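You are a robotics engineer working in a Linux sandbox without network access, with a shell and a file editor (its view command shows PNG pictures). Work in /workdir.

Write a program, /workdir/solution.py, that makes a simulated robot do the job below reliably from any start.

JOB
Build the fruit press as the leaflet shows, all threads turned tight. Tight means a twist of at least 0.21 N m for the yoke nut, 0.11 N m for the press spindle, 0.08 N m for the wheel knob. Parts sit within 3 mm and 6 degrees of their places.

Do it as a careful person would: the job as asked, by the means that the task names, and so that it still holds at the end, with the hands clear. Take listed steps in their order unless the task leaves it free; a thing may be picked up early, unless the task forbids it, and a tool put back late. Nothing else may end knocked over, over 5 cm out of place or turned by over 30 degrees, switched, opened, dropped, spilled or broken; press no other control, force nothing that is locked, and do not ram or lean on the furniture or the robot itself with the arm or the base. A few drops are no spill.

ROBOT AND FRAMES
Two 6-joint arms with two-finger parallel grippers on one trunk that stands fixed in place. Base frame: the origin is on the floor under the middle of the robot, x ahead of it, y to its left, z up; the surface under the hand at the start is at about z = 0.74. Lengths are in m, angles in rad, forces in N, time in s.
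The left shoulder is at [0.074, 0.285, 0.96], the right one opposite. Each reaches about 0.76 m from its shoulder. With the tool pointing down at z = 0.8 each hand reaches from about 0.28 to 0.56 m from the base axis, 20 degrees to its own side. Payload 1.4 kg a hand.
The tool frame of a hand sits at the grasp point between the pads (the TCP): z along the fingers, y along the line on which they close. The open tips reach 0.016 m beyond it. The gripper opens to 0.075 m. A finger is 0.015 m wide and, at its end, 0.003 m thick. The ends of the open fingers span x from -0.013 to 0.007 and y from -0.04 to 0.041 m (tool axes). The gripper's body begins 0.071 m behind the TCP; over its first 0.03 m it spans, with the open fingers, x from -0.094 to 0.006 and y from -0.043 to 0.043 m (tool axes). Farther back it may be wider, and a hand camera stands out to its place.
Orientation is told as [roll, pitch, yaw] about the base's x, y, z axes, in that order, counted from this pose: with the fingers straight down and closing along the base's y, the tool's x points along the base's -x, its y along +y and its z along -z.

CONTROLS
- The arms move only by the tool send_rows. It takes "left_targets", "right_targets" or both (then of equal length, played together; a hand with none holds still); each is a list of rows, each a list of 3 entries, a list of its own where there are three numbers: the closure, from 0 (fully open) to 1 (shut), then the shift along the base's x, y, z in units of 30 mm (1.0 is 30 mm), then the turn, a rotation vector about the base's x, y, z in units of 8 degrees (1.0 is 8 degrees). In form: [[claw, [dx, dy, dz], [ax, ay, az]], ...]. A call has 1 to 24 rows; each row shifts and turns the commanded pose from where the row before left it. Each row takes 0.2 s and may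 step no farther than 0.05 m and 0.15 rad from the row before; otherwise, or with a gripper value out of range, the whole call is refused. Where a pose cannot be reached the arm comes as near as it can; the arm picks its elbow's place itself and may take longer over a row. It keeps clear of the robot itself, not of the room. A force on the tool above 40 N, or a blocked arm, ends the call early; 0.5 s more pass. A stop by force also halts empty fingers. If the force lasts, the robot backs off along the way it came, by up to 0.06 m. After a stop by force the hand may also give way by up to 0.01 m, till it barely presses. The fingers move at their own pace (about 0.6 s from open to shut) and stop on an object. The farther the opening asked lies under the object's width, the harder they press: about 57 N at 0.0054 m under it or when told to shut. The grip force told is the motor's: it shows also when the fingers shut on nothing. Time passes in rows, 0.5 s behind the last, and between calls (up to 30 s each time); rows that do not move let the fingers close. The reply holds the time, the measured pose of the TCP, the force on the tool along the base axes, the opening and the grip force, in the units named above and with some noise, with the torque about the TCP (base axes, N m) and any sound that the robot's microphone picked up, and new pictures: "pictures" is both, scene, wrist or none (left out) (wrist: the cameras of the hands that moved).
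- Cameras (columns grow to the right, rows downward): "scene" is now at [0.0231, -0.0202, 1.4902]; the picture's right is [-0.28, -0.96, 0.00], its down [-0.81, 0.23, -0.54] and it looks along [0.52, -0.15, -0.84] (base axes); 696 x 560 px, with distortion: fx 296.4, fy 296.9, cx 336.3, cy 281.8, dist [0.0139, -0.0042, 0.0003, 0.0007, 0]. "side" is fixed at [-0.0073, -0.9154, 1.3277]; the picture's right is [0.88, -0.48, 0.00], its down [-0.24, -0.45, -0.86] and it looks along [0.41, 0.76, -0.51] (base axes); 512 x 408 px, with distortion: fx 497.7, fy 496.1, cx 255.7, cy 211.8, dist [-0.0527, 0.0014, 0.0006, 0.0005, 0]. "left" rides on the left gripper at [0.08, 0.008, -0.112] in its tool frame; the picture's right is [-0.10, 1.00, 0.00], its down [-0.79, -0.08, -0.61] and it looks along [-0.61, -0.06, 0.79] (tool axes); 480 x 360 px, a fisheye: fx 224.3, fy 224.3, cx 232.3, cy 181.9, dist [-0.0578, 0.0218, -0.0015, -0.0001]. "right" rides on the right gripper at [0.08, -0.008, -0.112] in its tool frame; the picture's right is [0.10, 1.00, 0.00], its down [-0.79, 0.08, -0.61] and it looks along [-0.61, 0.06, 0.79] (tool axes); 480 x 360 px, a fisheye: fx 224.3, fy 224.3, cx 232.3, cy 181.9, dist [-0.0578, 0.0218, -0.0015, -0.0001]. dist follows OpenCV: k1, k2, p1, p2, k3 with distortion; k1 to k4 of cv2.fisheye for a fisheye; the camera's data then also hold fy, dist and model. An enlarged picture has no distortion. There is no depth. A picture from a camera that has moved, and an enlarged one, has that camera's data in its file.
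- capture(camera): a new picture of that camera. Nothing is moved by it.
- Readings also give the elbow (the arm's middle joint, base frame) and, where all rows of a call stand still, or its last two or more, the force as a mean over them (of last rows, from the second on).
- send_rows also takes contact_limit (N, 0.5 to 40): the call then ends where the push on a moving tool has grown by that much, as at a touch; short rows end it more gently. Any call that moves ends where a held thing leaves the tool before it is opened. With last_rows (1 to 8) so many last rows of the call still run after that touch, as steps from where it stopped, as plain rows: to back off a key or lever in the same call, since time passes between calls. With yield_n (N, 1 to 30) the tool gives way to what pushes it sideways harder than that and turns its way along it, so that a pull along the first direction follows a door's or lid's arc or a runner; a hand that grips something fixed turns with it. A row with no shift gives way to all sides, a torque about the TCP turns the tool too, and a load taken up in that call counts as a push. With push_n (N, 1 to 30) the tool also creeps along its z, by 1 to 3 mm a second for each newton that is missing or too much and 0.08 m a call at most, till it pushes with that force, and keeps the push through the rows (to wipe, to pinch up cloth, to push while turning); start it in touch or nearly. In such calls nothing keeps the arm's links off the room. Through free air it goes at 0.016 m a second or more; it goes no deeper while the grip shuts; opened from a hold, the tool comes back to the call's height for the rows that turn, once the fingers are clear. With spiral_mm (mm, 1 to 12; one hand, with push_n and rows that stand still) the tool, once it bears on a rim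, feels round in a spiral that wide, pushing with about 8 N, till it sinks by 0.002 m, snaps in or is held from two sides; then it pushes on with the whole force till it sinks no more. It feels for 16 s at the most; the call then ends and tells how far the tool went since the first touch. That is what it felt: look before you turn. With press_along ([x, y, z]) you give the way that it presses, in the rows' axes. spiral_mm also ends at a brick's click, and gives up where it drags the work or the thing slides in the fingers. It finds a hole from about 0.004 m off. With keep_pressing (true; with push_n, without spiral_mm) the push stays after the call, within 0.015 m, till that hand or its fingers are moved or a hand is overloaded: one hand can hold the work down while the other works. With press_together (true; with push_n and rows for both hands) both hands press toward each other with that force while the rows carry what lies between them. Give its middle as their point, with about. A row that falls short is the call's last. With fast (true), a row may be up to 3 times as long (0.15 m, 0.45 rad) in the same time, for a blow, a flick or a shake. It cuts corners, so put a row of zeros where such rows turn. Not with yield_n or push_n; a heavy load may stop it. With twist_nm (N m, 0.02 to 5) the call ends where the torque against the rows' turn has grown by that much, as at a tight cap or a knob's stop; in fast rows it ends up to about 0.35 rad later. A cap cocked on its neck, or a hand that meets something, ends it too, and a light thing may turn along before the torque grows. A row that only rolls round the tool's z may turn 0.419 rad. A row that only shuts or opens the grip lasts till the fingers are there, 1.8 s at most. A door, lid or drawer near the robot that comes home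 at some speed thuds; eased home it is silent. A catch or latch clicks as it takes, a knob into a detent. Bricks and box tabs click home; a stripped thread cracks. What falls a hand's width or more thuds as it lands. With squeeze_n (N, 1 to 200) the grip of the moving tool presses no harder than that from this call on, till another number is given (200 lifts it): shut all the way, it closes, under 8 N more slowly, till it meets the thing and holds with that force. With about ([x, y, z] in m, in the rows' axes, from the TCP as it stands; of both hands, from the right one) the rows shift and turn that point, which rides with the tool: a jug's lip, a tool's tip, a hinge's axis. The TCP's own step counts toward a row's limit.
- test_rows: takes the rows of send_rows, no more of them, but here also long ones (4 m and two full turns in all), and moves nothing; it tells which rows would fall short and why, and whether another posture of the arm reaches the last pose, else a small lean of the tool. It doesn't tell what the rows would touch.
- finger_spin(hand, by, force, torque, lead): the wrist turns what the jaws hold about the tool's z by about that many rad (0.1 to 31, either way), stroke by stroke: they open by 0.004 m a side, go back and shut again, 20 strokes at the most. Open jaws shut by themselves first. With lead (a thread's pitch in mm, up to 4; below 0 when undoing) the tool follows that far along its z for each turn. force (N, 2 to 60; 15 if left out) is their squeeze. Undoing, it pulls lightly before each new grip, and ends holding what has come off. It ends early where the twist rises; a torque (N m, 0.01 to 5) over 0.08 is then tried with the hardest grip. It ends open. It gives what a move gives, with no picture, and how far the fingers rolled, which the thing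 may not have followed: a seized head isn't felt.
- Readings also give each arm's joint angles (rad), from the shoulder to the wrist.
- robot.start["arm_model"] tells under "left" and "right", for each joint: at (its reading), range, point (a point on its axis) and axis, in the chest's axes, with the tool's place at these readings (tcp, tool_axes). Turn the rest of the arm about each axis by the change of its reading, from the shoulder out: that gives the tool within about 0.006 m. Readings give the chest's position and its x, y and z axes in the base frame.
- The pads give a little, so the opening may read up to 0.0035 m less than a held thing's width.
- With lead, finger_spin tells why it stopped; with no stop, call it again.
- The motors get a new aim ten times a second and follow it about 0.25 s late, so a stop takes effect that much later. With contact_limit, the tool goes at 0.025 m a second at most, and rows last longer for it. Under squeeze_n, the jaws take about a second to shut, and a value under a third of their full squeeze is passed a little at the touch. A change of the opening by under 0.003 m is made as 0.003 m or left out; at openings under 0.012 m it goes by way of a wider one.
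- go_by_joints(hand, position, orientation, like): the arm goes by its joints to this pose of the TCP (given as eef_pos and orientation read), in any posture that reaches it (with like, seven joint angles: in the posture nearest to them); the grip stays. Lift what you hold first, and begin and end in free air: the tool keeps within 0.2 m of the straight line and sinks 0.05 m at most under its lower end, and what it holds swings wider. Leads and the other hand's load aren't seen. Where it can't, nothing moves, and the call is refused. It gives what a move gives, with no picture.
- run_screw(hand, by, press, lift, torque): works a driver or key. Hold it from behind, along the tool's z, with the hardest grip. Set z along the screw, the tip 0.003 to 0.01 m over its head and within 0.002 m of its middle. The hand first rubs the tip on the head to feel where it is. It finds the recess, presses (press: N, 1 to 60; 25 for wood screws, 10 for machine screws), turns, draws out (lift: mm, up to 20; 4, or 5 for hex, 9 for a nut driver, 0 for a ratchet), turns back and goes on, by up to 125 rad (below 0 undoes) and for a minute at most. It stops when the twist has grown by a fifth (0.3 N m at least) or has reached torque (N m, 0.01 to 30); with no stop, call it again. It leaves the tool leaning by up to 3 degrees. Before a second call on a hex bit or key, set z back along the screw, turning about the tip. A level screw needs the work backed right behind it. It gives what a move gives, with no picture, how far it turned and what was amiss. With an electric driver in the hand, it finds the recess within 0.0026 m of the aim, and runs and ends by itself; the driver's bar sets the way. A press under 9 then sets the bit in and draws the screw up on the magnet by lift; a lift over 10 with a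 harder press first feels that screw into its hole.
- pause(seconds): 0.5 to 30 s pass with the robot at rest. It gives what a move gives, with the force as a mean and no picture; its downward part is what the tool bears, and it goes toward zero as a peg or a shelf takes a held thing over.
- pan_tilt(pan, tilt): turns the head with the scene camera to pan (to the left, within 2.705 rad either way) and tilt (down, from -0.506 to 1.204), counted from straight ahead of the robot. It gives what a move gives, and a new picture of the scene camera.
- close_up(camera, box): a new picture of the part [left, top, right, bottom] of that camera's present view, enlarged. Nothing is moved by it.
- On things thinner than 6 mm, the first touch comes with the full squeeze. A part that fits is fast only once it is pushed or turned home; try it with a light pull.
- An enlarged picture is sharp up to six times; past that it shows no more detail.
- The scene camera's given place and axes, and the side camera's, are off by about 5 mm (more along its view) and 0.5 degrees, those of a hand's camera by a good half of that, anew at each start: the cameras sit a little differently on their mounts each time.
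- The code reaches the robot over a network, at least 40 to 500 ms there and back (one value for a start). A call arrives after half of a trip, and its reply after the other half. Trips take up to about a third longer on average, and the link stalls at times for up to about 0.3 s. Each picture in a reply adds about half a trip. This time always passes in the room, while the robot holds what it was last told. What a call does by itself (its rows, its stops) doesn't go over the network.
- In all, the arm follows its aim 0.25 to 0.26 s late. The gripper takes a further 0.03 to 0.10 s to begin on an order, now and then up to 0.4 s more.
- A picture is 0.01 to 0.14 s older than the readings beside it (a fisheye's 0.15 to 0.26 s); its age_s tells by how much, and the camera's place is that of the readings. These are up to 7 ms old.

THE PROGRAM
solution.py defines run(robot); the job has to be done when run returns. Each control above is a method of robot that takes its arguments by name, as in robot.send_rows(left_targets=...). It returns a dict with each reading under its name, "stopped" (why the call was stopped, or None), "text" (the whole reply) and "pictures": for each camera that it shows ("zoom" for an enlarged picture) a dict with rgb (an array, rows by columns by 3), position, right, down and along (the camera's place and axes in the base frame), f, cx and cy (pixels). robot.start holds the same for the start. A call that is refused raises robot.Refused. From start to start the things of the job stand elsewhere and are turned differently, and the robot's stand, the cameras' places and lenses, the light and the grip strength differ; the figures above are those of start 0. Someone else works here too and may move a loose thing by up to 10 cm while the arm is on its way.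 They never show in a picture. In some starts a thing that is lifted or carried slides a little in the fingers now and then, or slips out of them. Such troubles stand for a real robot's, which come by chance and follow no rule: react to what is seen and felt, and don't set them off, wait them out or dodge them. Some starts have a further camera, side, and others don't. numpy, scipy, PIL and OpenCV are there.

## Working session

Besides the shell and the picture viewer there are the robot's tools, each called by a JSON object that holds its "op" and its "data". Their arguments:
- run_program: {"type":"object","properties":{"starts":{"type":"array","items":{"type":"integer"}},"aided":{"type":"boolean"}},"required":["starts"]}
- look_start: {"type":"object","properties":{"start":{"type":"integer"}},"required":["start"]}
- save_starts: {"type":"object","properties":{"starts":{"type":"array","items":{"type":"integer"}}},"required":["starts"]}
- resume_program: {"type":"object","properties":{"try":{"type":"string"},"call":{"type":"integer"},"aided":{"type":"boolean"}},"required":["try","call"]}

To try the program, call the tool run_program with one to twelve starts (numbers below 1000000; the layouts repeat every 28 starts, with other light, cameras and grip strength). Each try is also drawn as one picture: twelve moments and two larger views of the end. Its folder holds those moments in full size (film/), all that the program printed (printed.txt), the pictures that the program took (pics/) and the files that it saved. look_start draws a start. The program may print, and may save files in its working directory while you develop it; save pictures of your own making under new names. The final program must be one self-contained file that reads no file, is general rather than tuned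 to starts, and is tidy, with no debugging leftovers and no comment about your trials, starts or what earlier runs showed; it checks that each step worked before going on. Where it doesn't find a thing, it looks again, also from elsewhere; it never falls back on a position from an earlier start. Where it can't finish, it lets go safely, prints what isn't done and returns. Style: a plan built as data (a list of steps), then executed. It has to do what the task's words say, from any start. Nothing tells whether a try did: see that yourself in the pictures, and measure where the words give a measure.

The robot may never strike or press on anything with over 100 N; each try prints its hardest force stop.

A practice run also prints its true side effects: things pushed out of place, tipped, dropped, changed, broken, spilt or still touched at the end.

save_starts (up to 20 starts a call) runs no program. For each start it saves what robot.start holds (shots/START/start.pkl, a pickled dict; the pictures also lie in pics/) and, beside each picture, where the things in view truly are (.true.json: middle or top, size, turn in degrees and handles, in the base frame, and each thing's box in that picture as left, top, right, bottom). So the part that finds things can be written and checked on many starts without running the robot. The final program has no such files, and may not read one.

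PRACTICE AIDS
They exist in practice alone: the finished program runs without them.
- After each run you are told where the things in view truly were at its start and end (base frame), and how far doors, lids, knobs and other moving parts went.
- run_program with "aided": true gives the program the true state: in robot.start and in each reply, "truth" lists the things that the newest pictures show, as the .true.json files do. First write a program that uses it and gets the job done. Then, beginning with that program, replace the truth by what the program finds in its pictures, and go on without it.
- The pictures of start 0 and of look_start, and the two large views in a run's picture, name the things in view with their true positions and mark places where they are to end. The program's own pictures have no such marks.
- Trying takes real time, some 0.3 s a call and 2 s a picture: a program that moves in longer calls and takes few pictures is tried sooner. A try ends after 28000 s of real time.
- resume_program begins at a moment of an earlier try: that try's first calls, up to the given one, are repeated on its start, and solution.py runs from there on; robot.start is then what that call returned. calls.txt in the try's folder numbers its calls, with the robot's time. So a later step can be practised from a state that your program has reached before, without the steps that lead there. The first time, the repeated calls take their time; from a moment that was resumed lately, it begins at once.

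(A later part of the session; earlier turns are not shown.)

```bash
cd /workdir; cat src/d_vision.py src/e_survey.py
```

```text
# ---------------------------------------------------------------- pictures

class View:
    """A picture with its camera."""

    def __init__(self, picture):
        self.rgb = picture['rgb']
        self.size = np.array(self.rgb.shape[1::-1])
        self.focal = np.array([picture['f'], picture.get('fy', picture['f'])])
        self.centre = np.array([picture['cx'], picture['cy']])
        self.model, self.dist = picture.get('model'), picture.get('dist')
        u, _, v = np.linalg.svd(np.c_[picture['right'], picture['down'], picture['along']])
        self.pose = pose(picture['position'], u @ v)
        smooth = cv2.GaussianBlur(self.rgb.astype(np.float32), (0, 0), 0.7)
        self.gx = cv2.Sobel(smooth, cv2.CV_32F, 1, 0, scale=1 / 8)
        self.gy = cv2.Sobel(smooth, cv2.CV_32F, 0, 1, scale=1 / 8)
        self.faint = max(1.5, 1.7 * np.median(np.sqrt((self.gx ** 2 + self.gy ** 2).sum(2))[::3, ::3]))
        self._edge_maps = {}

    def _pixels(self, local):
        k = self.dist
        if self.model == 'fisheye':
            r = norm(local[..., :2], axis=-1, keepdims=True) + 1e-12
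            angle = np.arctan2(r, local[..., 2:])
            plane = local[..., :2] / r * angle * np.polyval([*k[::-1], 1], angle ** 2)
        else:
            plane = local[..., :2] / np.maximum(local[..., 2:], 1e-3)
            if self.model == 'radial':
                a, b = plane[..., :1], plane[..., 1:]
                r2 = np.minimum(a * a + b * b, 3)
                plane = plane * (1 + k[0] * r2 + k[1] * r2 * r2) + np.concatenate(
                    [2 * k[2] * a * b + k[3] * (r2 + 2 * a * a), k[2] * (r2 + 2 * b * b) + 2 * k[3] * a * b], -1)
        return plane * self.focal + self.centre

    def project(self, points):
        return self._pixels((np.asarray(points, float) - self.pose[:3, 3]) @ self.pose[:3, :3])

    def slopes(self, points):
        """The points' pixels, and how these move with the points (n by 2 by 3)."""
        pixels = self.project(points)
        return pixels, np.stack([(self.project(points + step) - pixels) / 1e-5 for step in np.eye(3) * 1e-5], -1)

    def inside(self, pixels, border=3):
        within = ((pixels >= border) & (pixels <= self.size - 1 - border)).all(-1)
        if self.model == 'fisheye':
            within &= norm((pixels - self.centre) / self.focal, axis=-1) < 1.02
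        return within

    def colours(self, pixels):
        where = np.clip(np.round(pixels).astype(int), 0, self.size - 1)
        return self.rgb[where[..., 1], where[..., 0]].astype(float)

    def _strength(self, across2, along2):
        power = np.maximum(across2 - 2 * along2, 0)
        return power / (power + 4 * self.faint ** 2) * (power > self.faint ** 2)

    def edges_across(self, pixels, normals, reach, keep=4):
        """The strongest edges on a line through each pixel: their offsets along the normal, and strengths."""
        steps = np.arange(-reach - 1, reach + 1.01, 0.5, dtype=np.float32)
        grid = (pixels[:, None] + steps[:, None] * normals[:, None]).astype(np.float32)
        gx, gy = (cv2.remap(g, grid, None, cv2.INTER_CUBIC) for g in (self.gx, self.gy))
        nx, ny = normals[:, :1, None].astype(np.float32), normals[:, 1:, None].astype(np.float32)
        across, along = ((gx * nx + gy * ny) ** 2).sum(2), ((gy * nx - gx * ny) ** 2).sum(2)
        before, here, after = across[:, :-2], across[:, 1:-1], across[:, 2:]
        strength = self._strength(here, along[:, 1:-1]) * ((here >= before) & (here > after))
        where = steps[1:-1] + 0.25 * (after - before) / np.maximum(2 * here - before - after, 1e-6)
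        best = np.argsort(-strength * (1 - 0.3 * (steps[1:-1] / reach) ** 2), 1)[:, :keep]
        return np.take_along_axis(where, best, 1).clip(-99, 99), np.take_along_axis(strength, best, 1)

    def edge_maps(self, width=3):
        """For eight directions, how much each pixel's neighbourhood stands out by an edge across that direction."""
        if width not in self._edge_maps:
            xx, xy, yy = (self.gx ** 2).sum(2), (self.gx * self.gy).sum(2), (self.gy ** 2).sum(2)
            maps = []
            for angle in np.arange(8) * np.pi / 8:
                c, s = np.float32(np.cos(angle)), np.float32(np.sin(angle))
                across = c * c * xx + 2 * c * s * xy + s * s * yy
                edges = self._strength(across, 1.5 * (xx + yy - across)).astype(np.float32)
                near = cv2.GaussianBlur(cv2.dilate(edges, np.ones((width, width))), (0, 0), width / 3)
                maps.append(near - 0.5 * cv2.blur(near, (7 * width, 7 * width)))
            self._edge_maps[width] = np.pad(np.array(maps), ((0, 0), (1, 1), (1, 1)))
        return self._edge_maps[width]


# ---------------------------------------------------------------- fitting models to a picture

@dataclass(eq=False)
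class Freedom:
    """How far something may lie from where it is thought to be: columns of spread are twists in the pivot frame."""
    pivot: np.ndarray
    spread: np.ndarray

    def motion(self, amounts):
        return self.pivot @ offset(self.spread @ amounts) @ inv(self.pivot)

    def rates(self, points):
        """How the points move with each column (n by 3 by columns)."""
        shifts, turns = self.pivot[:3, :3] @ self.spread[:3], self.pivot[:3, :3] @ self.spread[3:]
        return shifts + np.cross(turns.T, (points - self.pivot[:3, 3])[:, None]).transpose(0, 2, 1)


def freedom(pivot, shift_mm, turn_deg):
    spread = np.diag(np.r_[np.broadcast_to(shift_mm, 3) * MM, np.broadcast_to(turn_deg, 3) * DEG])
    return Freedom(pivot, spread[:, spread.any(0)])


@dataclass(eq=False)
class Item:
    """A shape in a fit. It moves with its freedoms; one that rides on the hand keeps its place in the picture."""
    shape: Shape
    pose: np.ndarray
    freedoms: tuple = ()
    rides: bool = False
    seen: int = 0            # edge points in view
    match: float = 0.0       # share of them that lie on an edge of the picture
    weakest: float = 0.0     # the same for the direction of edges that fits worst

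    @property
    def fits(self):
        return self.seen >= 12 and min(self.match / 0.48, self.weakest / 0.36) >= self.shape.clarity


def hidden(points, eye, items):
    """Which points the items hide from the eye."""
    behind = np.zeros(len(points), bool)
    for item in items:
        back = inv(item.pose)
        behind[~behind] = item.shape.hides(apply(back, points[~behind]), apply(back, eye))
    return behind


class Fit:
    """Moves a camera and some items, within their freedoms, till the items' edges lie on those of a picture."""
    SPACING = 3.0            # px between edge points
    NOISE = 1.2              # px; allows for errors that neighbouring points share

    def __init__(self, view, items, camera=None, screens=(), after=None):
        """after: a fit of other items to the same picture, whose result is taken as given."""
        self.view, self.items, self.camera, self.screens = view, items, camera, list(screens)
        self.columns, count = (dict(after.columns), len(after.amounts)) if after else ({}, 0)
        for free in ([camera] if camera else []) + [f for item in items for f in item.freedoms]:
            if free not in self.columns:
                self.columns[free] = slice(count, count + free.spread.shape[1])
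                count += free.spread.shape[1]
        self.amounts, self.covariance, self.score = np.zeros(count), np.eye(count), 0.0
        if after:
            known = len(after.amounts)
            self.amounts[:known], self.covariance[:known, :known] = after.amounts, after.covariance
        self.expected, self.sureness = self.amounts.copy(), inv(self.covariance)

    def start_from(self, other):
        for free in self.columns.keys() & other.columns.keys():
            self.amounts[self.columns[free]] = other.amounts[other.columns[free]]
        return self

    def moved(self, free):
        return free.motion(self.amounts[self.columns[free]]) if free else np.eye(4)

    def pose_of(self, item):
        """The item's fitted pose; for one that rides, as it would be with the camera unmoved."""
        T = item.pose
        for free in item.freedoms[::-1]:
            T = self.moved(free) @ T
        return T

    def _apparent(self, item):
        return self.pose_of(item) if item.rides else inv(self.moved(self.camera)) @ self.pose_of(item)

    def _sample(self):
        """Picks the edge points that are in view."""
        eye, poses = self.view.pose[:3, 3], [self._apparent(item) for item in self.items + self.screens]
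        local, owner = [], []
        for index, (item, T) in enumerate(zip(self.items, poses)):
            edges = item.shape.edges_from(apply(inv(T), eye))
            scale = self.view.focal[0] / norm(apply(T, item.shape.centre) - eye)
            edges = edges[::max(1, int(round(self.SPACING / (scale * EDGE_STEP))))]
            points = apply(T, edges[:, :3])
            rays = (points - eye) / norm(points - eye, axis=1, keepdims=True)
            good = self.view.inside(self.view.project(points)) & (rays @ self.view.pose[:3, 2] > 0.2)
            good &= np.abs((rays * (edges[:, 3:] @ T[:3, :3].T)).sum(1)) < 0.96
            local.append(edges[good])
            owner.append(np.full(good.sum(), index))
        self.local, self.owner = np.vstack(local), np.concatenate(owner)
        visible = ~hidden(self._points()[0], eye, [Item(item.shape, T) for item, T in zip(self.items + self.screens, poses)])
        self.local, self.owner = self.local[visible], self.owner[visible]
        return len(self.owner) >= 8

    def count(self):
        """How many edge points are in view."""
        self._sample()
        return len(self.owner)

    def _points(self):
        poses = np.array([self._apparent(item) for item in self.items])[self.owner]
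        return (np.einsum('nij,nj->ni', poses[:, :3, :3], self.local[:, :3]) + poses[:, :3, 3],
                np.einsum('nij,nj->ni', poses[:, :3, :3], self.local[:, 3:]))

    def _linearise(self):
        """The points' pixels, the edges' normals there, and how the pixels move with the amounts."""
        points, directions = self._points()
        pixels, slopes = self.view.slopes(points)
        along = np.einsum('nij,nj->ni', slopes, directions)
        normals = np.c_[-along[:, 1], along[:, 0]] / (norm(along, axis=1, keepdims=True) + 1e-12)
        rates = np.zeros((len(points), 3, len(self.amounts)))
        camera = self.moved(self.camera)
        for index, item in enumerate(self.items):
            mine = np.flatnonzero(self.owner == index)
            for free in item.freedoms if len(mine) else ():
                rates[mine, :, self.columns[free]] = (free.rates(points[mine]) if item.rides else
                                                      camera[:3, :3].T @ free.rates(apply(camera, points[mine])))
        if self.camera:
            fixed = ~np.array([item.rides for item in self.items])[self.owner]
            rates[fixed, :, self.columns[self.camera]] = -self.camera.rates(points[fixed])
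        return pixels, normals, slopes @ rates

    def refine(self, reaches=(5, 2.5), resample=True):
        """Pulls the edges onto those of the picture, from as many pixels away as the first reach."""
        for reach in reaches:
            if resample and not self._sample():
                self.score = 0.0
                for item in self.items:
                    item.seen, item.match, item.weakest = 0, 0.0, 0.0
                return self
            pixels, normals, rates = self._linearise()
            where, strength = self.view.edges_across(pixels, normals, reach)
            J, start = np.einsum('ni,nik->nk', normals, rates), self.amounts.copy()
            for width in np.geomspace(reach / 1.7, 0.7, 7):
                misses = where - (J @ (self.amounts - start))[:, None]
                pull = strength * np.exp(-0.5 * (misses / width) ** 2)
                weight = pull.sum(1) / (pull.sum(1) + 0.15) / max(self.NOISE, width) ** 2
                miss = (pull * misses).sum(1) / (pull.sum(1) + 1e-9)
                information = J.T @ (J * weight[:, None]) + self.sureness
                self.amounts = self.amounts + np.linalg.solve(
                    information, J.T @ (weight * miss) - self.sureness @ (self.amounts - self.expected))
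        self.covariance = inv(information)
        misses = where - (J @ (self.amounts - start))[:, None]
        self.hits = (np.minimum(2 * strength, 1) * np.exp(-0.5 * (misses / 0.9) ** 2)).max(1)
        surprise = self.amounts - self.expected
        self.score = self.hits.sum() - 0.25 * len(self.hits) - 0.5 * surprise @ self.sureness @ surprise
        facing = (normals @ [np.cos(np.arange(12) * np.pi / 12), np.sin(np.arange(12) * np.pi / 12)]) ** 4
        for index, item in enumerate(self.items):
            mine = self.owner == index
            item.seen, item.match = mine.sum(), self.hits[mine].sum() / max(mine.sum(), 1)
            item.weakest = ((self.hits[mine] @ facing[mine] + 4 * item.match) / (facing[mine].sum(0) + 4)).min()
        return self

    def search(self, tries=4, budget=12000):
        """Tries a grid over the freedoms that move the picture most, then refines the best places."""
        if not self._sample():
            return self.refine()
        pixels, normals, rates = (a[::max(1, len(self.owner) // 350)] for a in self._linearise())
        spread = np.linalg.cholesky(inv(self.sureness))
        _, sizes, ways = np.linalg.svd(rates.reshape(-1, len(spread)) @ spread / np.sqrt(len(pixels)), False)
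        step = 2.0
        while np.prod(2 * np.floor(2.7 * sizes / step) + 1) > budget:
            step *= 1.1
        counts = np.floor(2.7 * sizes / step).astype(int)
        used = np.flatnonzero(counts)
        if not len(used):
            return self.refine()
        grid = np.array(list(itertools.product(*(range(-n, n + 1) for n in counts[used]))), float)
        strides = spread @ ways[used].T * step / sizes[used]
        sigmas = norm(grid * step / sizes[used], axis=1)
        grid, sigmas = grid[sigmas < 3.3], sigmas[sigmas < 3.3]
        shifts = (rates @ strides).astype(np.float32) @ grid.T.astype(np.float32)
        columns, rows = (np.clip(shifts[:, k] + (pixels[:, k, None] + 1.5).astype(np.float32), 0,
                                 self.view.size[k] + 1).astype(np.int32) for k in (0, 1))
        direction = np.round(np.arctan2(normals[:, 1], normals[:, 0]) / (np.pi / 8)).astype(int) % 8
        maps = self.view.edge_maps(2 * int(max(1, step / 2.5)) + 1)
        scores = maps[direction[:, None], rows, columns].mean(0) - 0.002 * sigmas ** 2
        start, results, top = self.amounts, [], scores.max()
        for _ in range(tries):
            best = scores.argmax()
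            if results and scores[best] < 0.7 * top:
                break
            self.amounts = start + strides @ grid[best]
            self.refine((max(4, 1.5 * step), max(3, 0.8 * step), 2.5), resample=False)
            results.append((self.score, self.amounts))
            scores[norm(grid - grid[best], axis=1) < 2.5] = -9
        self.amounts = max(results, key=lambda result: result[0])[1]
        return self.refine((3, 2))

    @property
    def match(self):
        return sum(item.match * item.seen for item in self.items) / max(1, sum(item.seen for item in self.items))


# ---------------------------------------------------------------- finding things in a wide picture

def ground_grid(step, z=TABLE_Z):
    """Points on the table's plane, as far as any arm reaches."""
    x, y = np.meshgrid(np.arange(0.08, 0.9, step), np.arange(-0.8, 0.8, step), indexing='ij')
    points = np.c_[x.ravel(), y.ravel(), np.full(x.size, z)]
    return points[np.min([norm(points[:, :2] - SHOULDER[hand][:2], axis=1) for hand in HANDS], 0) < 0.8]


def stitched(tiles):
    """One picture out of enlarged pictures from one place."""
    f = np.mean([tile['f'] for tile in tiles])
    boxes = np.array([(np.array([[0, 0], tile['rgb'].shape[1::-1]]) - [tile['cx'], tile['cy']]) * f / tile['f']
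                      for tile in tiles])
    low = boxes[:, 0].min(0)
    size = tuple((boxes[:, 1].max(0) - low).astype(int).tolist())
    rgb = np.zeros((size[1], size[0], 3), np.uint8)
    for tile, box in zip(tiles, boxes):
        warp = np.c_[np.eye(2) * f / tile['f'], box[0] - low]
        cv2.warpAffine(tile['rgb'], warp, size, rgb, cv2.INTER_CUBIC, cv2.BORDER_TRANSPARENT)
    return {**tiles[0], 'rgb': rgb, 'f': f, 'cx': -low[0], 'cy': -low[1]}


class Palette:
    """The colours of a picture, counted from that of the table, which is what most of the work area shows."""

    def __init__(self, view):
        self.masks = {}
        logs = np.log(cv2.GaussianBlur(view.rgb.astype(np.float32), (0, 0), 1.0) + 3)
        self.chroma, self.light = logs[..., [0, 2]] - logs[..., 1:2], logs[..., 1]
        pixels = view.project(ground_grid(0.008))
        columns, rows = pixels[view.inside(pixels)].round().astype(int).T
        lit = self.light[rows, columns] > np.percentile(self.light[rows, columns], 80) - 0.6
        chroma, light = self.chroma[rows, columns][lit], self.light[rows, columns][lit]
        blueness = chroma[:, 1] - chroma[:, 0]
        table = np.abs(blueness - np.percentile(blueness, 80)) < 0.07
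        self.chroma -= np.median(chroma[table], 0)
        self.light -= np.median(light[table])

    def mask(self, names):
        """How much each pixel is like one of these colours, which bright light may bleach."""
        if not self.masks.keys() >= set(names):
            for name in set(names) - self.masks.keys():
                colour, spread = np.float32(COLOURS[name][:2]), COLOURS[name][2]
                strength = np.clip(self.chroma @ colour / max(colour @ colour, 1e-6), COLOURS[name][3], 1.3)
                stray = ((self.chroma - strength[..., None] * colour) ** 2).sum(2)
                self.masks[name] = np.exp(-0.5 * stray / (spread * (0.5 + 0.5 * strength)) ** 2)
                if name == 'black':
                    self.masks[name] *= self.light < cv2.blur(self.light, (61, 61)) - 0.3
        return np.max([self.masks[name] for name in names], 0)


def outline_from_above(shape, rest):
    """Edge points, points on the top, and points on the table around it, for a shape that lies in the pose rest."""
    edges = np.c_[apply(rest, shape.edges[:, :3]), shape.edges[:, 3:] @ rest[:3, :3].T]
    eye = apply(inv(rest), UP * 5)
    edges = edges[~shape.hides(shape.edges[:, :3], eye) & (np.abs(edges[:, 5]) < 0.7)]
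    skin = apply(rest, shape.skin)
    low, high = skin.min(0)[:2] - 0.012, skin.max(0)[:2] + 0.012
    x, y = np.random.default_rng(0).uniform(low, high, (1500, 2)).T
    z = np.max([solid.heights(rest, x, y) for solid in shape.solids], 0)
    tops, beside = np.c_[x, y, z][z > 0], np.c_[x, y, 0 * x][z <= 0]
    return edges[np.linspace(0, len(edges) - 1, 70).astype(int)], tops[:40], beside[:25]


def candidates(view, mask, shape, rest, looks, places, count=4):
    """The likeliest poses of a shape on the table, by its colour's mask and by the picture's edges."""
    edges, tops, beside = outline_from_above(shape, rest)
    reach = norm(tops[:, :2], axis=1).max()
    turns = [rz(yaw) for yaw in (np.arange(0, 2 * np.pi / looks, min(0.25, 0.005 / reach)) if looks else [0])]
    places = places[view.inside(view.project(places))]
    if not len(places):
        return []
    maps, mask = view.edge_maps(), np.pad(mask, 1)

    def scores(places, turns, by_edges):
        pixels, slopes = (a.astype(np.float32) for a in view.slopes(places))

        def cells(points):
            where = (slopes.reshape(-1, 3) @ points.T.astype(np.float32)).reshape(len(places), 2, -1) + pixels[..., None]
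            return tuple(np.clip(where[:, k] + 1.5, 0, view.size[k] + 1).astype(np.int32) for k in (1, 0))
        rows = []
        for turn in turns:
            rows.append(0.4 * mask[cells(tops @ turn.T)].mean(1) - 0.4 * mask[cells(beside @ turn.T)].mean(1))
            if by_edges:
                along = slopes @ turn @ edges[:, 3:].T
                direction = np.round(np.arctan2(along[:, 0], -along[:, 1]) / (np.pi / 8)).astype(int) % 8
                rows[-1] += maps[(direction, *cells(edges[:, :3] @ turn.T))].mean(1)
        return np.array(rows)
    places = places[np.argsort(-scores(places, turns[::4], False).max(0))[:500]]
    places = (places[:, None] + np.array(list(itertools.product((-2, 2), (-2, 2), (0,)))) * MM).reshape(-1, 3)
    table, found = scores(places, turns, True), []
    for _ in range(count):
        turn, place = np.unravel_index(table.argmax(), table.shape)
        found.append(pose(places[place], turns[turn]) @ rest)
        table[:, norm(places - places[place], axis=1) < min(0.5 * reach, 0.012)] = -9
    return found


def colour_share(view, mask, shape, T, rest, screens):
    """How much of the visible top of a shape at T has its colour."""
    points = apply(T @ inv(rest), outline_from_above(shape, rest)[1])
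    pixels = view.project(points[~hidden(points, view.pose[:3, 3], screens)])
    return mask[tuple(pixels[view.inside(pixels)].round().astype(int).T[::-1])].sum() / max(len(pixels), 10)
```

```bash
cd /workdir; cat src/f_world.py src/g_head.py
```

```text
# ---------------------------------------------------------------- what is where

def doubt(shift_mm, turn_deg):
    return np.r_[np.broadcast_to(shift_mm, 3) * MM, np.broadcast_to(turn_deg, 3) * DEG]


LEAST_DOUBT = doubt(0.25, 0.15)
ON_TABLE = doubt((2.5, 2.5, 0), (0, 0, 2))
ROBOT_BODY = Shape([prism(rectangle(200, 840), 880, 920, place=at(60), show='')]
                   + [prism(45, 920, 1000, place=at(60, side), show='') for side in (-300, 300)])


@dataclass(eq=False)
class Thing:
    name: str
    kind: Kind
    support: 'Thing' = None     # what it rests on; None for the table
    local: np.ndarray = None    # its pose there; None while it is held or not found
    slack: np.ndarray = None    # how freely it lies there
    doubt: np.ndarray = None    # how far its pose may be off
    sighting: Item = None       # how it fitted the last picture
    tight: bool = False

    @property
    def shown(self):
        return self.sighting is not None and self.sighting.fits

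    @property
    def pose(self):
        return self.support.pose @ self.local if self.support else self.local

    @property
    def stack(self):
        """From what lies on the table up to the thing itself."""
        return (self.support.stack if self.support else []) + [self]

    @property
    def located(self):
        return all(thing.local is not None for thing in self.stack)

    @property
    def middle(self):
        return apply(self.pose, self.kind.shape.centre)

    def put(self, T, support, slack):
        self.support, self.local = support, inv(support.pose) @ T if support else T
        self.slack = self.doubt = slack

    def loosen(self, share):
        self.doubt = np.maximum(self.doubt, share * self.slack)

    def freedom(self):
        doubts = self.doubt.copy()
        upright = tilt_of(self.pose) < 20 * DEG
        if upright and (not self.kind.looks or doubts[5] > 20 * DEG):
            doubts[5] = 0
        return Freedom(self.pose if upright else pose(self.middle), np.diag(doubts)[:, doubts > 0])


class Terrain:
    """The height of whatever stands on and around the table, as seen from straight above."""
    CORNER, CELLS, UNIT = np.array([-0.2, -0.95]), (1200, 1800), 0.25 * MM

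    def __init__(self, floor, placed):
        self.heights, self.widened = floor.copy(), {}
        for shape, T in placed:
            for solid in shape.solids:
                corners = (apply(T, solid.skin)[:, :2] - self.CORNER) / MM
                low = np.maximum(corners.min(0).astype(int) - 1, 0)
                high = np.minimum(corners.max(0).astype(int) + 3, self.CELLS)
                x, y = np.meshgrid(*(self.CORNER[k] + np.arange(low[k], high[k]) * MM for k in (0, 1)), indexing='ij')
                patch = self.heights[low[0]:high[0], low[1]:high[1]]
                patch[:] = np.maximum(patch, (solid.heights(T, x, y) - TABLE_Z) / self.UNIT)

    def above(self, points, margin):
        """How far the points lie above the highest thing within the margin (mm) around them."""
        cell = 1 if margin <= 8 else 3 if margin <= 20 else 6
        if margin not in self.widened:
            coarse = cv2.dilate(self.heights, np.ones((cell, cell)))[::cell, ::cell]
            across = 2 * int(round(margin / cell)) + 1
            self.widened[margin] = cv2.dilate(coarse, cv2.getStructuringElement(cv2.MORPH_ELLIPSE, (across, across)))
        heights = self.widened[margin]
        index = np.clip((points[..., :2] - self.CORNER) / (cell * MM) + 0.5, 0, np.array(heights.shape) - 1).astype(int)
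        return points[..., 2] - TABLE_Z - heights[index[..., 0], index[..., 1]] * self.UNIT

    def clear(self, points, margin, below=None):
        return self.above(points, margin).min() > (margin if below is None else below) * MM


class World:
    """The things of the job, and the room around them."""

    def __init__(self):
        self.base, self.rack, self.holder = Thing('press base', BASE), Thing('rack', RACK), Thing('holder', HOLDER)
        self.staves = [Thing(f'stave {k + 1}', STAVE, self.rack, slot, doubt((0.5, 2, 0), (0.5, 1, 1)), np.zeros(6))
                       for k, slot in enumerate(RACK_SLOTS)]
        self.spindle = Thing('spindle', SPINDLE, self.holder, at(z=HOLDER_FLOOR),
                             doubt((0.7, 0.7, 0.4), 2), doubt((0.3, 0.3, 0), (1, 1, 45)))
        self.sieve, self.hoop, self.block = Thing('sieve', SIEVE), Thing('hoop', HOOP), Thing('press block', BLOCK)
        self.cap, self.yoke, self.wheel = Thing('thrust cap', CAP), Thing('yoke', YOKE), Thing('hand wheel', WHEEL)
        self.nuts, self.knob = [Thing('first nut', NUT), Thing('second nut', NUT)], Thing('knob', KNOB)
        self.things = [self.base, self.rack, self.sieve, self.hoop, self.block, self.yoke, self.holder, self.wheel,
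                       self.cap, *self.nuts, self.knob, self.spindle, *self.staves]
        self.floor = np.zeros(Terrain.CELLS, np.int16)
        self.table = self.spare = None

    def located(self, but=()):
        return [thing for thing in self.things if thing.located and not set(thing.stack) & set(but)]

    def homes(self, thing):
        """The places that are made to keep a thing of this kind."""
        if thing.kind is STAVE:
            return [Place(self.rack, slot, ((16 * MM, MM),)) for slot in RACK_SLOTS]
        return [Place(self.holder, at(z=HOLDER_FLOOR), ((26 * MM, 0.6 * MM),))] if thing.kind is SPINDLE else []

    def terrain(self, but=(), more=(), walls=True):
        return Terrain(self.floor * walls, [(thing.kind.shape, thing.pose) for thing in self.located(but)] + list(more))

    def read_room(self, view):
        """Finds the table; what stands behind its last visible part counts as a wall."""
        cell = 5
        x, y = np.meshgrid(*(Terrain.CORNER[k] + np.arange(2, Terrain.CELLS[k], cell) * MM for k in (0, 1)),
                           indexing='ij')
        points, eye = np.c_[x.ravel(), y.ravel(), np.full(x.size, TABLE_Z + MM)], view.pose[:3, 3]
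        pixels, palette = view.project(points), Palette(view)
        shows = ((palette.mask(['table']) > 0.25) & (palette.light > -0.9)).astype(np.uint8)
        columns, rows = np.clip(pixels, 0, view.size - 1).round().astype(int).T
        bare = cv2.morphologyEx(shows, cv2.MORPH_OPEN, np.ones((3, 3)))[rows, columns] & view.inside(pixels)
        bare &= ~hidden(points, eye, [Item(ROBOT_BODY, np.eye(4))]) & (points[:, 0] > 0.1)
        covered = hidden(points, eye, [Item(thing.kind.shape, thing.pose) for thing in self.located()])
        covered = cv2.dilate(covered.reshape(x.shape).astype(np.uint8), np.ones((5, 5)))
        labels = cv2.connectedComponents(cv2.morphologyEx(bare.reshape(x.shape) | covered, cv2.MORPH_OPEN,
                                                          np.ones((5, 5))), connectivity=4)[1].ravel()
        table = labels == np.bincount(labels[labels > 0]).argmax()
        away = norm(points[:, :2] - eye[:2], axis=1)
        sector = np.degrees(np.arctan2(points[:, 1] - eye[1], points[:, 0] - eye[0])).round().astype(int) % 360
        farthest = np.zeros(360)
        np.maximum.at(farthest, sector[table], away[table])
        beyond = (away > farthest[sector] + 0.005) & (farthest[sector] > 0)
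        walls = np.kron(beyond.reshape(x.shape), np.ones((cell, cell))) * 0.6 / Terrain.UNIT
        self.floor = Terrain(walls.astype(np.int16), [(ROBOT_BODY, np.eye(4))]).heights
        self.table = points[table] - UP * MM
        if self.located():
            planes = ConvexHull(np.vstack([apply(thing.pose, thing.kind.shape.skin[::5])[:, :2]
                                           for thing in self.located()])).equations
            table &= (points[:, :2] @ planes[:, :2].T + planes[:, 2]).max(1) < 0.05
            self.spare = cv2.distanceTransform(table.reshape(x.shape).astype(np.uint8), cv2.DIST_L2, 5) * cell * MM

    def room_around(self, points):
        """How much safe table there is around the points."""
        index = np.clip((points[..., :2] - Terrain.CORNER) / (5 * MM), 0, np.array(self.spare.shape) - 1).astype(int)
        return self.spare[index[..., 0], index[..., 1]]

    def in_view(self, view, but=()):
        def shows(thing):
            toward = thing.middle - view.pose[:3, 3]
            return (toward @ view.pose[:3, 2] > -thing.kind.shape.radius
                    and view.inside(view.project(apply(thing.pose, thing.kind.shape.skin[::7]))).any())
        return [thing for thing in self.located(but) if shows(thing)]

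    def screens(self, view, but=()):
        return [Item(thing.kind.shape, thing.pose) for thing in self.in_view(view, but)] + [Item(ROBOT_BODY, np.eye(4))]

    def fit(self, view, camera, screens=(), wanted=()):
        """Fits the camera and the things in view to a picture, and takes over what fitted well.

        The wanted things are searched for one by one if need be. Gives the fit, or None where nothing fitted."""
        things, screens = self.in_view(view), [*screens, Item(ROBOT_BODY, np.eye(4))]
        for thing in self.things:
            thing.sighting = None
        if not things:
            return None
        free = {below: below.freedom() for thing in things for below in thing.stack}
        items = {thing: Item(thing.kind.shape, thing.pose, tuple(free[below] for below in thing.stack))
                 for thing in things}

        def fit_of(some, after=None):
            others = [Item(thing.kind.shape, thing.pose) for thing in things if thing not in some]
            return Fit(view, [items[thing] for thing in some], camera, screens + others, after)

        def fitting():
            return [thing for thing in things if items[thing].fits]
        rigid = Fit(view, [Item(thing.kind.shape, thing.pose) for thing in things], camera, screens).search()
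        fit = fit_of(things).start_from(rigid).refine((6, 3.5, 2))
        fit = fit_of(fitting()).start_from(fit).refine((3, 2)) if fitting() else None
        for thing in wanted:
            if thing in things and items[thing].seen >= 12 and thing not in fitting():
                alone = fit_of([thing], fit).search()
                fit = alone if thing in fitting() else fit
        moves = {}
        for thing, item in items.items():
            thing.sighting = item
        for thing in {below for thing in fitting() for below in thing.stack}:
            moves[thing] = inv(thing.pose) @ fit.moved(free[thing]) @ thing.pose
        for thing, move in moves.items():
            left = np.sqrt(free[thing].spread ** 2 @ np.diag(fit.covariance)[fit.columns[free[thing]]])
            thing.local = thing.local @ move
            thing.doubt = np.where(left > 0, np.maximum(left, np.minimum(LEAST_DOUBT, thing.doubt)), thing.doubt)
        return fit

    def group(self, thing):
        """The shape and the colours of a thing with all that rests on it."""
        def relative(other):
            return np.eye(4) if other is thing else relative(other.support) @ other.local
        members = [other for other in self.things if thing in other.stack
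                   and all(link.local is not None for link in other.stack[len(thing.stack):])]
        if len(members) == 1:
            return thing.kind.shape, thing.kind.colours, thing.kind.looks
        return (Shape([solid.moved(relative(other)) for other in members for solid in other.kind.shape.solids]),
                {colour for other in members for colour in other.kind.colours}, 1)

    def best_turn(self, view, shape, T, turns, screens, doubts):
        """Fits a shape at T with each of the turns about its z; gives the best item, with its fitted pose."""
        items = []
        for turn in turns:
            start = T @ at(R=rz(turn))
            item = Item(shape, start, (Freedom(pose(T[:3, 3]), np.diag(doubts)[:, doubts > 0]),))
            item.pose = Fit(view, [item], None, screens).refine((6, 4, 2.5)).pose_of(item)
            items.append(item)
        return max(items, key=lambda item: item.match)

    def find_turn(self, thing, view, screens):
        """Tries a thing at all its turns in a picture that shows it from near by."""
        turns = np.arange(thing.kind.twins) * 2 * np.pi / thing.kind.twins / thing.kind.looks
        doubts = np.r_[thing.doubt[:5], 5 * DEG]
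        item = self.best_turn(view, thing.kind.shape, thing.pose, turns, self.screens(view, [thing]) + screens, doubts)
        if item.fits:
            thing.put(item.pose, thing.support, doubts)

    def find(self, thing, view, palette, screens=(), fallen=False):
        """Looks for a thing all over the table in a picture; true where it is found."""
        shape, colours, looks = self.group(thing)
        mask, screens = palette.mask(colours), self.screens(view, [thing]) + list(screens)
        terrain, places = self.terrain([thing], walls=False), ground_grid(0.008)
        places = places[terrain.above(places, 6) > -MM]
        doubts, best = doubt((3, 3, 0), (0, 0, 4)), (0.0, None, None)
        for rest in (np.eye(4), *(thing.kind.rests if fallen else ())):
            upright = rest[2, 2] > 0.99
            for T in candidates(view, mask, shape, rest, looks if upright else 1, places):
                item = self.best_turn(view, shape, T, [0], screens, doubts)
                share = colour_share(view, mask, shape, item.pose, rest, screens)
                whole = Fit(view, [Item(shape, item.pose)]).count()
                free = np.mean(terrain.above(apply(item.pose, shape.skin), 0) > -2 * MM)
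                if DEBUG: print(thing.name,item.pose[:2,3],round(item.match,2),round(share,2),item.seen,whole,round(free,2))
                if item.seen > 0.4 * whole and share > 0.3 and free > 0.85 and item.match + 0.4 * share > best[0]:
                    best = (item.match + 0.4 * share, item, upright)
        _, item, upright = best
        if item and upright and thing.kind.twins > 1:
            turns = np.arange(thing.kind.twins) * 2 * np.pi / thing.kind.twins / max(looks, 1)
            item = self.best_turn(view, shape, item.pose, turns, screens, doubts)
        if item is None or item.match < LEAST_MATCH[thing.kind]:
            return False
        thing.put(item.pose, None, ON_TABLE)
        return True


# ---------------------------------------------------------------- the head camera

class Head:
    """Surveys the table. The arms have to be out of the way."""
    TILE = np.array([232, 187])      # px of the whole picture that one enlarged picture covers

    def __init__(self, robot, world):
        self.robot, self.world = robot, world
        self.error, self.doubt = np.eye(4), doubt(5, 0.5)

    def _view(self, picture):
        view = View(picture)
        view.pose = view.pose @ self.error
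        return view

    def whole(self):
        return self._view(self.robot.capture(camera='scene')['pictures']['scene'])

    def enlarged(self, whole, points):
        """An enlarged picture that holds all these points."""
        pixels = whole.project(points)
        low, high = np.maximum(pixels.min(0) - 8, 0), np.minimum(pixels.max(0) + 8, whole.size)
        counts = np.ceil((high - low) / (self.TILE - 4)).astype(int)
        first = np.clip((low + high - counts * (self.TILE - 4)) / 2, 0, None)
        corners = [np.minimum(first + np.array(index) * (self.TILE - 4), whole.size - self.TILE)
                   for index in np.ndindex(*counts)]
        return self._view(stitched([self.robot.close_up(camera='scene', box=np.r_[corner, corner + self.TILE].tolist())
                                    ['pictures']['zoom'] for corner in corners]))

    def align(self, view):
        """Fits the camera and the known things to a picture."""
        camera = Freedom(view.pose, np.diag(self.doubt))
        fit = self.world.fit(view, camera)
        if fit:
            aligned = fit.moved(camera) @ view.pose
            self.error, view.pose, self.doubt = self.error @ inv(view.pose) @ aligned, aligned, doubt(4, 0.4)

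    def survey(self):
        """Checks the things that lie on the table, and looks all over it for those that are not where they were."""
        world, whole, first = self.world, self.whole(), self.world.table is None
        if first:
            world.read_room(whole)
        near = np.min([norm(world.table[:, :2] - SHOULDER[hand][:2], axis=1) for hand in HANDS], 0) < 0.76
        view = self.enlarged(whole, world.table[near & (np.abs(world.table[:, 1]) < 0.7)])
        self.align(view)
        doubted = {thing: thing.local for thing in world.located() if thing.support is None
                   and thing.sighting and thing.sighting.seen >= 12 and thing.sighting.match < 0.35}
        for thing in doubted:
            thing.local = None
        palette = Palette(view)
        for thing in world.things:
            if thing.support is None and thing.local is None:
                if world.find(thing, view, palette, fallen=not first):
                    thing.loosen(3)
                else:
                    thing.local = doubted.get(thing)
        if first:
            self.align(view)
            whole.pose = view.pose
            world.read_room(whole)
```

```bash
cd /workdir; cat src/h_arm.py
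```

```text
# ---------------------------------------------------------------- the hand

PAD = np.array([0.5, 0, -10]) * MM      # the middle of the pads
WIDEST = 75 * MM
FINGER_SECTIONS = ((-16, 4, 2.8), (0, 17, 5), (12, 29, 8), (30, 47, 14), (70, 95, 26))     # z, back edge, thickness
FINGER_OUTLINE = np.array([(35, 0, 28), (25.1, 0, 14), (17.8, 0, 2), (9.2, 0, -8), (4, 0, -13.6), (-7, 0, -13.6),
                           (-7, 2.7, -13.6), (-7, 3.7, -8), (-7, 5, -1), (-7, 6.2, 6), (-7, 7.7, 14), (-7, 11.9, 24)])


def finger_shape(side):
    return Shape([hull([(x, side * y, z) for z, back, thickness in pair for x in (-7, back) for y in (0, thickness)])
                  for pair in zip(FINGER_SECTIONS, FINGER_SECTIONS[1:])])


FINGERS = {side: finger_shape(side) for side in (-1, 1)}
FINGER_TIPS = {side: Shape(FINGERS[side].solids[:1]).cloud(2.5 * MM) for side in (-1, 1)}
FINGER_BACKS = {side: Shape(FINGERS[side].solids[1:]).cloud(6 * MM) for side in (-1, 1)}
PALM = Shape([prism(rectangle(100, 86), 70, 101, place=at(44), show=''), prism(30, 101, 190, place=at(44), show='')])
PALM_CLOUD = np.vstack([PALM.cloud(9 * MM), Shape([prism(rectangle(34, 44), 108, 140, place=at(-86))]).cloud(7 * MM)])


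def hand_clouds(opening):
    """Points on the fingertips, and on the rest of the hand."""
    tips, backs = (np.vstack([cloud[side] + [0, side * opening / 2, 0] for side in cloud])
                   for cloud in (FINGER_TIPS, FINGER_BACKS))
    return tips, np.vstack([backs, PALM_CLOUD])


# ---------------------------------------------------------------- an arm

class Calibration:
    """Where a hand truly is at given motor angles: a Kalman filter on the arm's errors, fed by the hand's camera."""
    OFFSET, PLAY, SCALE, DRIFT, STAND, TOOL = (slice(6 * k, 6 * k + 6) for k in range(6))
    MIDDLE, PIVOT = np.array([0, 0.3, 1.5, 1.2, 0, 0]), pose((0.45, -0.1, TABLE_Z))
    WANDER = np.array([2, 2.5, 3, 4, 4, 4]) * 1e-3

    def __init__(self, hand):
        self.hand, self.last, self.looks = hand, self.MIDDLE, 0
        self.errors = np.zeros(36)
        self.errors[self.PLAY] = -0.004
        self.covariance = np.diag(np.r_[np.array([1.2, 1.2, 1.5, 2.5, 2.5, 2.5]) * DEG, [0.004] * 6, [0.008] * 6,
                                        self.WANDER, doubt((6, 6, 1.5), (0.1, 0.1, 0.5)), doubt(1, 0.3)] ** 2)

    def _stand(self):
        return self.PIVOT @ offset(self.errors[self.STAND]) @ inv(self.PIVOT)

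    def _true(self, joints):
        e = self.errors
        return joints + e[self.OFFSET] + e[self.DRIFT] + e[self.SCALE] * (joints - self.MIDDLE)

    def pose_at(self, joints):
        return self._stand() @ forward(self.hand, self._true(joints)) @ offset(self.errors[self.TOOL])

    def joints_for(self, T):
        true = inverse(self.hand, inv(self._stand()) @ T @ inv(offset(self.errors[self.TOOL])))
        return true - (self._true(true) - true) / (1 + self.errors[self.SCALE])

    def freedom(self, motors, sides):
        """Readies the filter for a picture; gives how far the hand may be from where it is thought to be."""
        kept = np.ones(36)
        kept[self.DRIFT] = 0.9 * np.exp(-norm(motors - self.last) / 0.6)
        self.errors, self.covariance, self.last = self.errors * kept, self.covariance * np.outer(kept, kept), motors
        self.covariance[self.DRIFT, self.DRIFT] += np.diag(self.WANDER ** 2 * (1 - kept[self.DRIFT] ** 2))
        joints = motors + self.errors[self.PLAY] * sides
        T = self.pose_at(joints)
        J = np.kron(np.eye(2), T[:3, :3].T) @ jacobian(self.hand, self._true(joints))
        self._rates = np.hstack([J, J * sides, J * (joints - self.MIDDLE), J, adjoint(inv(T) @ self.PIVOT), np.eye(6)])
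        return Freedom(T, np.linalg.cholesky(self._rates @ self.covariance @ self._rates.T
                                             + np.diag(doubt(0.1, 0.03) ** 2)))

    def learn(self, sides, free, amounts, covariance):
        """Takes in the fit of the freedom that was given out last."""
        gain = self.covariance @ self._rates.T @ inv(free.spread).T
        seen = free.motion(amounts) @ free.pivot
        for _ in range(2):
            miss = twist_of(inv(self.pose_at(self.last + self.errors[self.PLAY] * sides)) @ seen)
            self.errors = self.errors + gain @ np.linalg.solve(free.spread, miss)
        self.covariance = self.covariance - gain @ (np.eye(6) - covariance) @ gain.T
        self.looks += 1


class Blocked(Failed):
    """A move ended early."""


class Arm:
    """Moves one arm. Friction and play make each joint trail its command on the side it last moved from."""
    FRICTION = np.array([5, 15, 12, 9, 7, 7]) * 1e-3        # rad
    STIFFNESS = np.array([80, 80, 80, 10, 10, 10])          # N m / rad
    BACK_OFF = np.array([6, 8, 8, 10, 10, 10]) * 1e-3       # rad

    def __init__(self, robot, hand):
        self.robot, self.hand, self.calibration = robot, hand, Calibration(hand)
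        self.sides, self.closure, self.parked = np.zeros(6), 0.0, False
        self.held = self.held_width = None      # the thing in the hand, and its width between the pads
        self.hold = self.first_hold = None      # its pose in the hand: as last seen, and as it was taken
        self.take(robot.start)
        self.aim, self.target, self.farthest = forward(hand, self.motors), self.joints, self.joints
        self.lens = View(robot.start['pictures'][hand])
        self.mount = inv(self.aim) @ self.lens.pose

    def take(self, reply):
        roll, pitch, yaw = reply[f'{self.hand}_orientation']
        self.motors = inverse(self.hand, pose(reply[f'{self.hand}_eef_pos'], rz(yaw) @ ry(pitch) @ rx(roll)))
        self.opening = reply[f'{self.hand}_width']
        self.force, self.moment = (np.array(reply[f'{self.hand}_{name}']) for name in ('force', 'moment'))
        return reply

    @property
    def play(self):
        return self.calibration.errors[Calibration.PLAY]

    @property
    def joints(self):
        return self.motors + self.play * self.sides

    @property
    def pose(self):
        return self.calibration.pose_at(self.joints)

    @property
    def emptied(self):
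        """Whether the thing that it held has slipped out."""
        return self.held is not None and self.opening < self.held_width - 4.5 * MM

    def joints_for(self, T):
        return self.calibration.joints_for(T)

    def _rows(self, command, fast):
        """The rows from the present aim to the pose at these motor angles."""
        goal = forward(self.hand, np.clip(command, JOINT_LOW - [0, 0, 0.1, 0, 0, 0], JOINT_HIGH))
        shift, turn = goal[:3, 3] - self.aim[:3, 3], rlog(goal[:3, :3] @ self.aim[:3, :3].T)
        count = int(max(norm(shift) / 0.0495, norm(turn) / 0.149) / (3 if fast else 1)) + 1
        self.aim = goal
        return [[self.closure, (shift / count / 0.03).tolist(), (turn / count / (8 * DEG)).tolist()]] * count

    def _command(self, joints, lead=0.0):
        return joints + (self.FRICTION - self.play) * self.sides + lead

    def _send(self, rows, **options):
        for first in range(0, len(rows), 24):
            reply = self.take(self.robot.send_rows(**{f'{self.hand}_targets': rows[first:first + 24]}, **options))
            if reply['stopped']:
                self.resume(1.0)
                self.take(self.robot.pause(seconds=1))
                raise Blocked(f"the {self.hand} arm {reply['stopped']}")

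    def resume(self, share):
        """After a move through free air: takes the place where the arm came to rest as that of its command."""
        self.aim = blend(self.aim, forward(self.hand, self._command(self.joints)), share)
        self.target = self.farthest = self.joints

    def _rest(self):
        return [self.closure, [0, 0, 0], [0, 0, 0]]

    def follow(self, path, exact=True, lead=0.0, still=0, jaws=None, **options):
        """Goes through these joint angles, after setting the jaws. lead is added to the commands, to bear a force."""
        rows, self.parked = [], False
        if jaws is not None:
            self.set_opening(jaws)
            rows.append(self._rest())
        for joints in path:
            sides = np.where((joints - self.farthest) * self.sides < -0.002, -self.sides, self.sides)
            sides = np.where(sides == 0, np.sign(joints - self.target), sides)
            self.farthest = np.where((joints - self.farthest) * sides > 0, joints, self.farthest)
            turned, self.sides = (sides != self.sides).any(), sides
            if turned and exact:
                rows += self._rows(self._command(self.target, lead), options.get('fast'))
            rows += self._rows(self._command(joints, lead), options.get('fast'))
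            self.target = joints
        self._send(rows + [self._rest()] * still, **options)

    def straight(self, T, step=0.02, start=()):
        """The joint angles along a straight way to T from the last target, or from the end of the path start."""
        start = self.calibration.pose_at([self.target, *start][-1])
        twist = twist_of(inv(start) @ T)
        count = int(max(norm(twist[:3]) / step, norm(twist[3:]) / 0.1)) + 1
        path = self.joints_for(np.array([blend(start, T, (k + 1) / count) for k in range(count)]))
        if joint_room(path[-1]) < -0.05:
            raise Failed(f'the {self.hand} arm does not reach that far')
        return list(path[joint_room(path) >= -0.05])

    def line_up(self, T, height, step):
        """The joint angles from T straight up by that height, or as far as the arm reaches."""
        heights = np.linspace(0, height, int(np.ceil(height / step - 1e-6)) + 1)
        line = self.joints_for(np.array([raised(T, z) for z in heights]))
        return list(line[:1 + np.argmax(np.r_[joint_room(line[1:]), -1] < 0)])

    def lift(self, height, step=8 * MM):
        self.follow(self.line_up(self.calibration.pose_at(self.target), max(height, 0), step)[1:], still=1)

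    def run_up(self, T):
        """The last two steps to T, such that each joint arrives the way it will go on when the hand is lowered."""
        joints = self.joints_for(T)
        onward = self.joints_for(raised(T, -0.01)) - joints
        sides = np.where(np.abs(onward) > 0.002, np.sign(onward), [1, 1, 1, -1, -1, 1])
        return [joints - sides * self.BACK_OFF, joints]

    def miss(self, T):
        """How far the pads, and what they hold, are from where they would be with the hand at T."""
        points = np.vstack([PAD, apply(self.hold, self.held.kind.shape.skin[::9])]) if self.held else PAD[None]
        return norm(apply(self.pose, points) - apply(T, points), axis=1).max()

    def arrive(self, path, T):
        """Goes along the path and on to T, which is in free air."""
        self.follow([*path, *self.run_up(T)], exact=False, still=1)
        self.resume(0.4 if self.miss(T) < 2.5 * MM else 0.8)

    def descent(self, T, height):
        """The joint angles from that height over T slowly down to T."""
        line = self.line_up(T, height, 3 * MM)
        return [self.run_up(self.calibration.pose_at(line[-1]))[0], *line[::-1]]

    def come_down(self, T, height=12 * MM):
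        """Goes to that height over T, and from there down to T."""
        descent = self.descent(T, height)
        top, now = self.calibration.pose_at(descent[1]), self.calibration.pose_at(self.target)
        below = top[2, 3] - now[2, 3]
        way = self.line_up(now, below, max(6 * MM, below / 4))[1:] if below > 4 * MM else []
        self.follow([*way, *self.straight(top, start=way[-1:])[:-1], *descent], still=1)

    def settle(self, T, tolerance, tries=2):
        """Brings the hand to T, which is in free air, till it is within the tolerance."""
        for _ in range(tries):
            if self.miss(T) > tolerance:
                self.come_down(T)
                self.resume(0.3 if self.miss(T) < 2.5 * MM else 0.7)

    def set_opening(self, opening):
        """Takes effect with the next move."""
        self.closure = float(np.clip(1 - opening / WIDEST, 0, 1))

    def jaws(self, opening):
        self.set_opening(opening)
        self._send([self._rest()])

    def cloud(self, opening=None):
        """Points all over the hand and what it holds."""
        held = [apply(self.hold, self.held.kind.shape.skin)] if self.held else []
        return np.vstack([*hand_clouds(opening or self.opening), *held])

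    def screens(self):
        """The hand itself, which hides a part of its camera's view."""
        T = self.pose
        return [Item(PALM, T, rides=True)] + [Item(FINGERS[side], T @ pose((0, side * self.opening / 2, 0)), rides=True)
                                              for side in FINGERS]

    def picture(self, points=None, half=100):
        """A picture of the hand's camera: the whole, or an enlarged one of that many px around these points."""
        if points is None:
            view = View(self.robot.capture(camera=self.hand)['pictures'][self.hand])
        else:
            self.lens.pose = self.pose @ self.mount
            pixels, room = self.lens.project(points), np.array([165, 150]) - half
            middle = np.clip((pixels.min(0) + pixels.max(0)) / 2, self.lens.centre - room, self.lens.centre + room)
            box = np.r_[middle - half, middle + half].tolist()
            view = View(self.robot.close_up(camera=self.hand, box=box)['pictures']['zoom'])
        view.pose = self.pose @ self.mount
        return view

    def find_fingers(self):
        """Measures how the camera sits on the hand, by the outline of the fingers; true where that worked."""
        self.jaws(0.07)
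        view = self.picture(np.array([apply(self.pose, (0, side * 0.04, 0)) for side in FINGERS]), 80)
        outlines = [Item(Shape([wire((FINGER_OUTLINE + [0, self.opening / MM / 2, 0]) * [1, side, 1])]), self.pose)
                    for side in FINGERS]
        camera = freedom(view.pose, (2, 2, 3), 0.2)
        fit = Fit(view, outlines, camera).search()
        if min(item.match for item in outlines) < 0.55:
            return False
        self.mount = inv(self.pose) @ fit.moved(camera) @ view.pose
        return True
```

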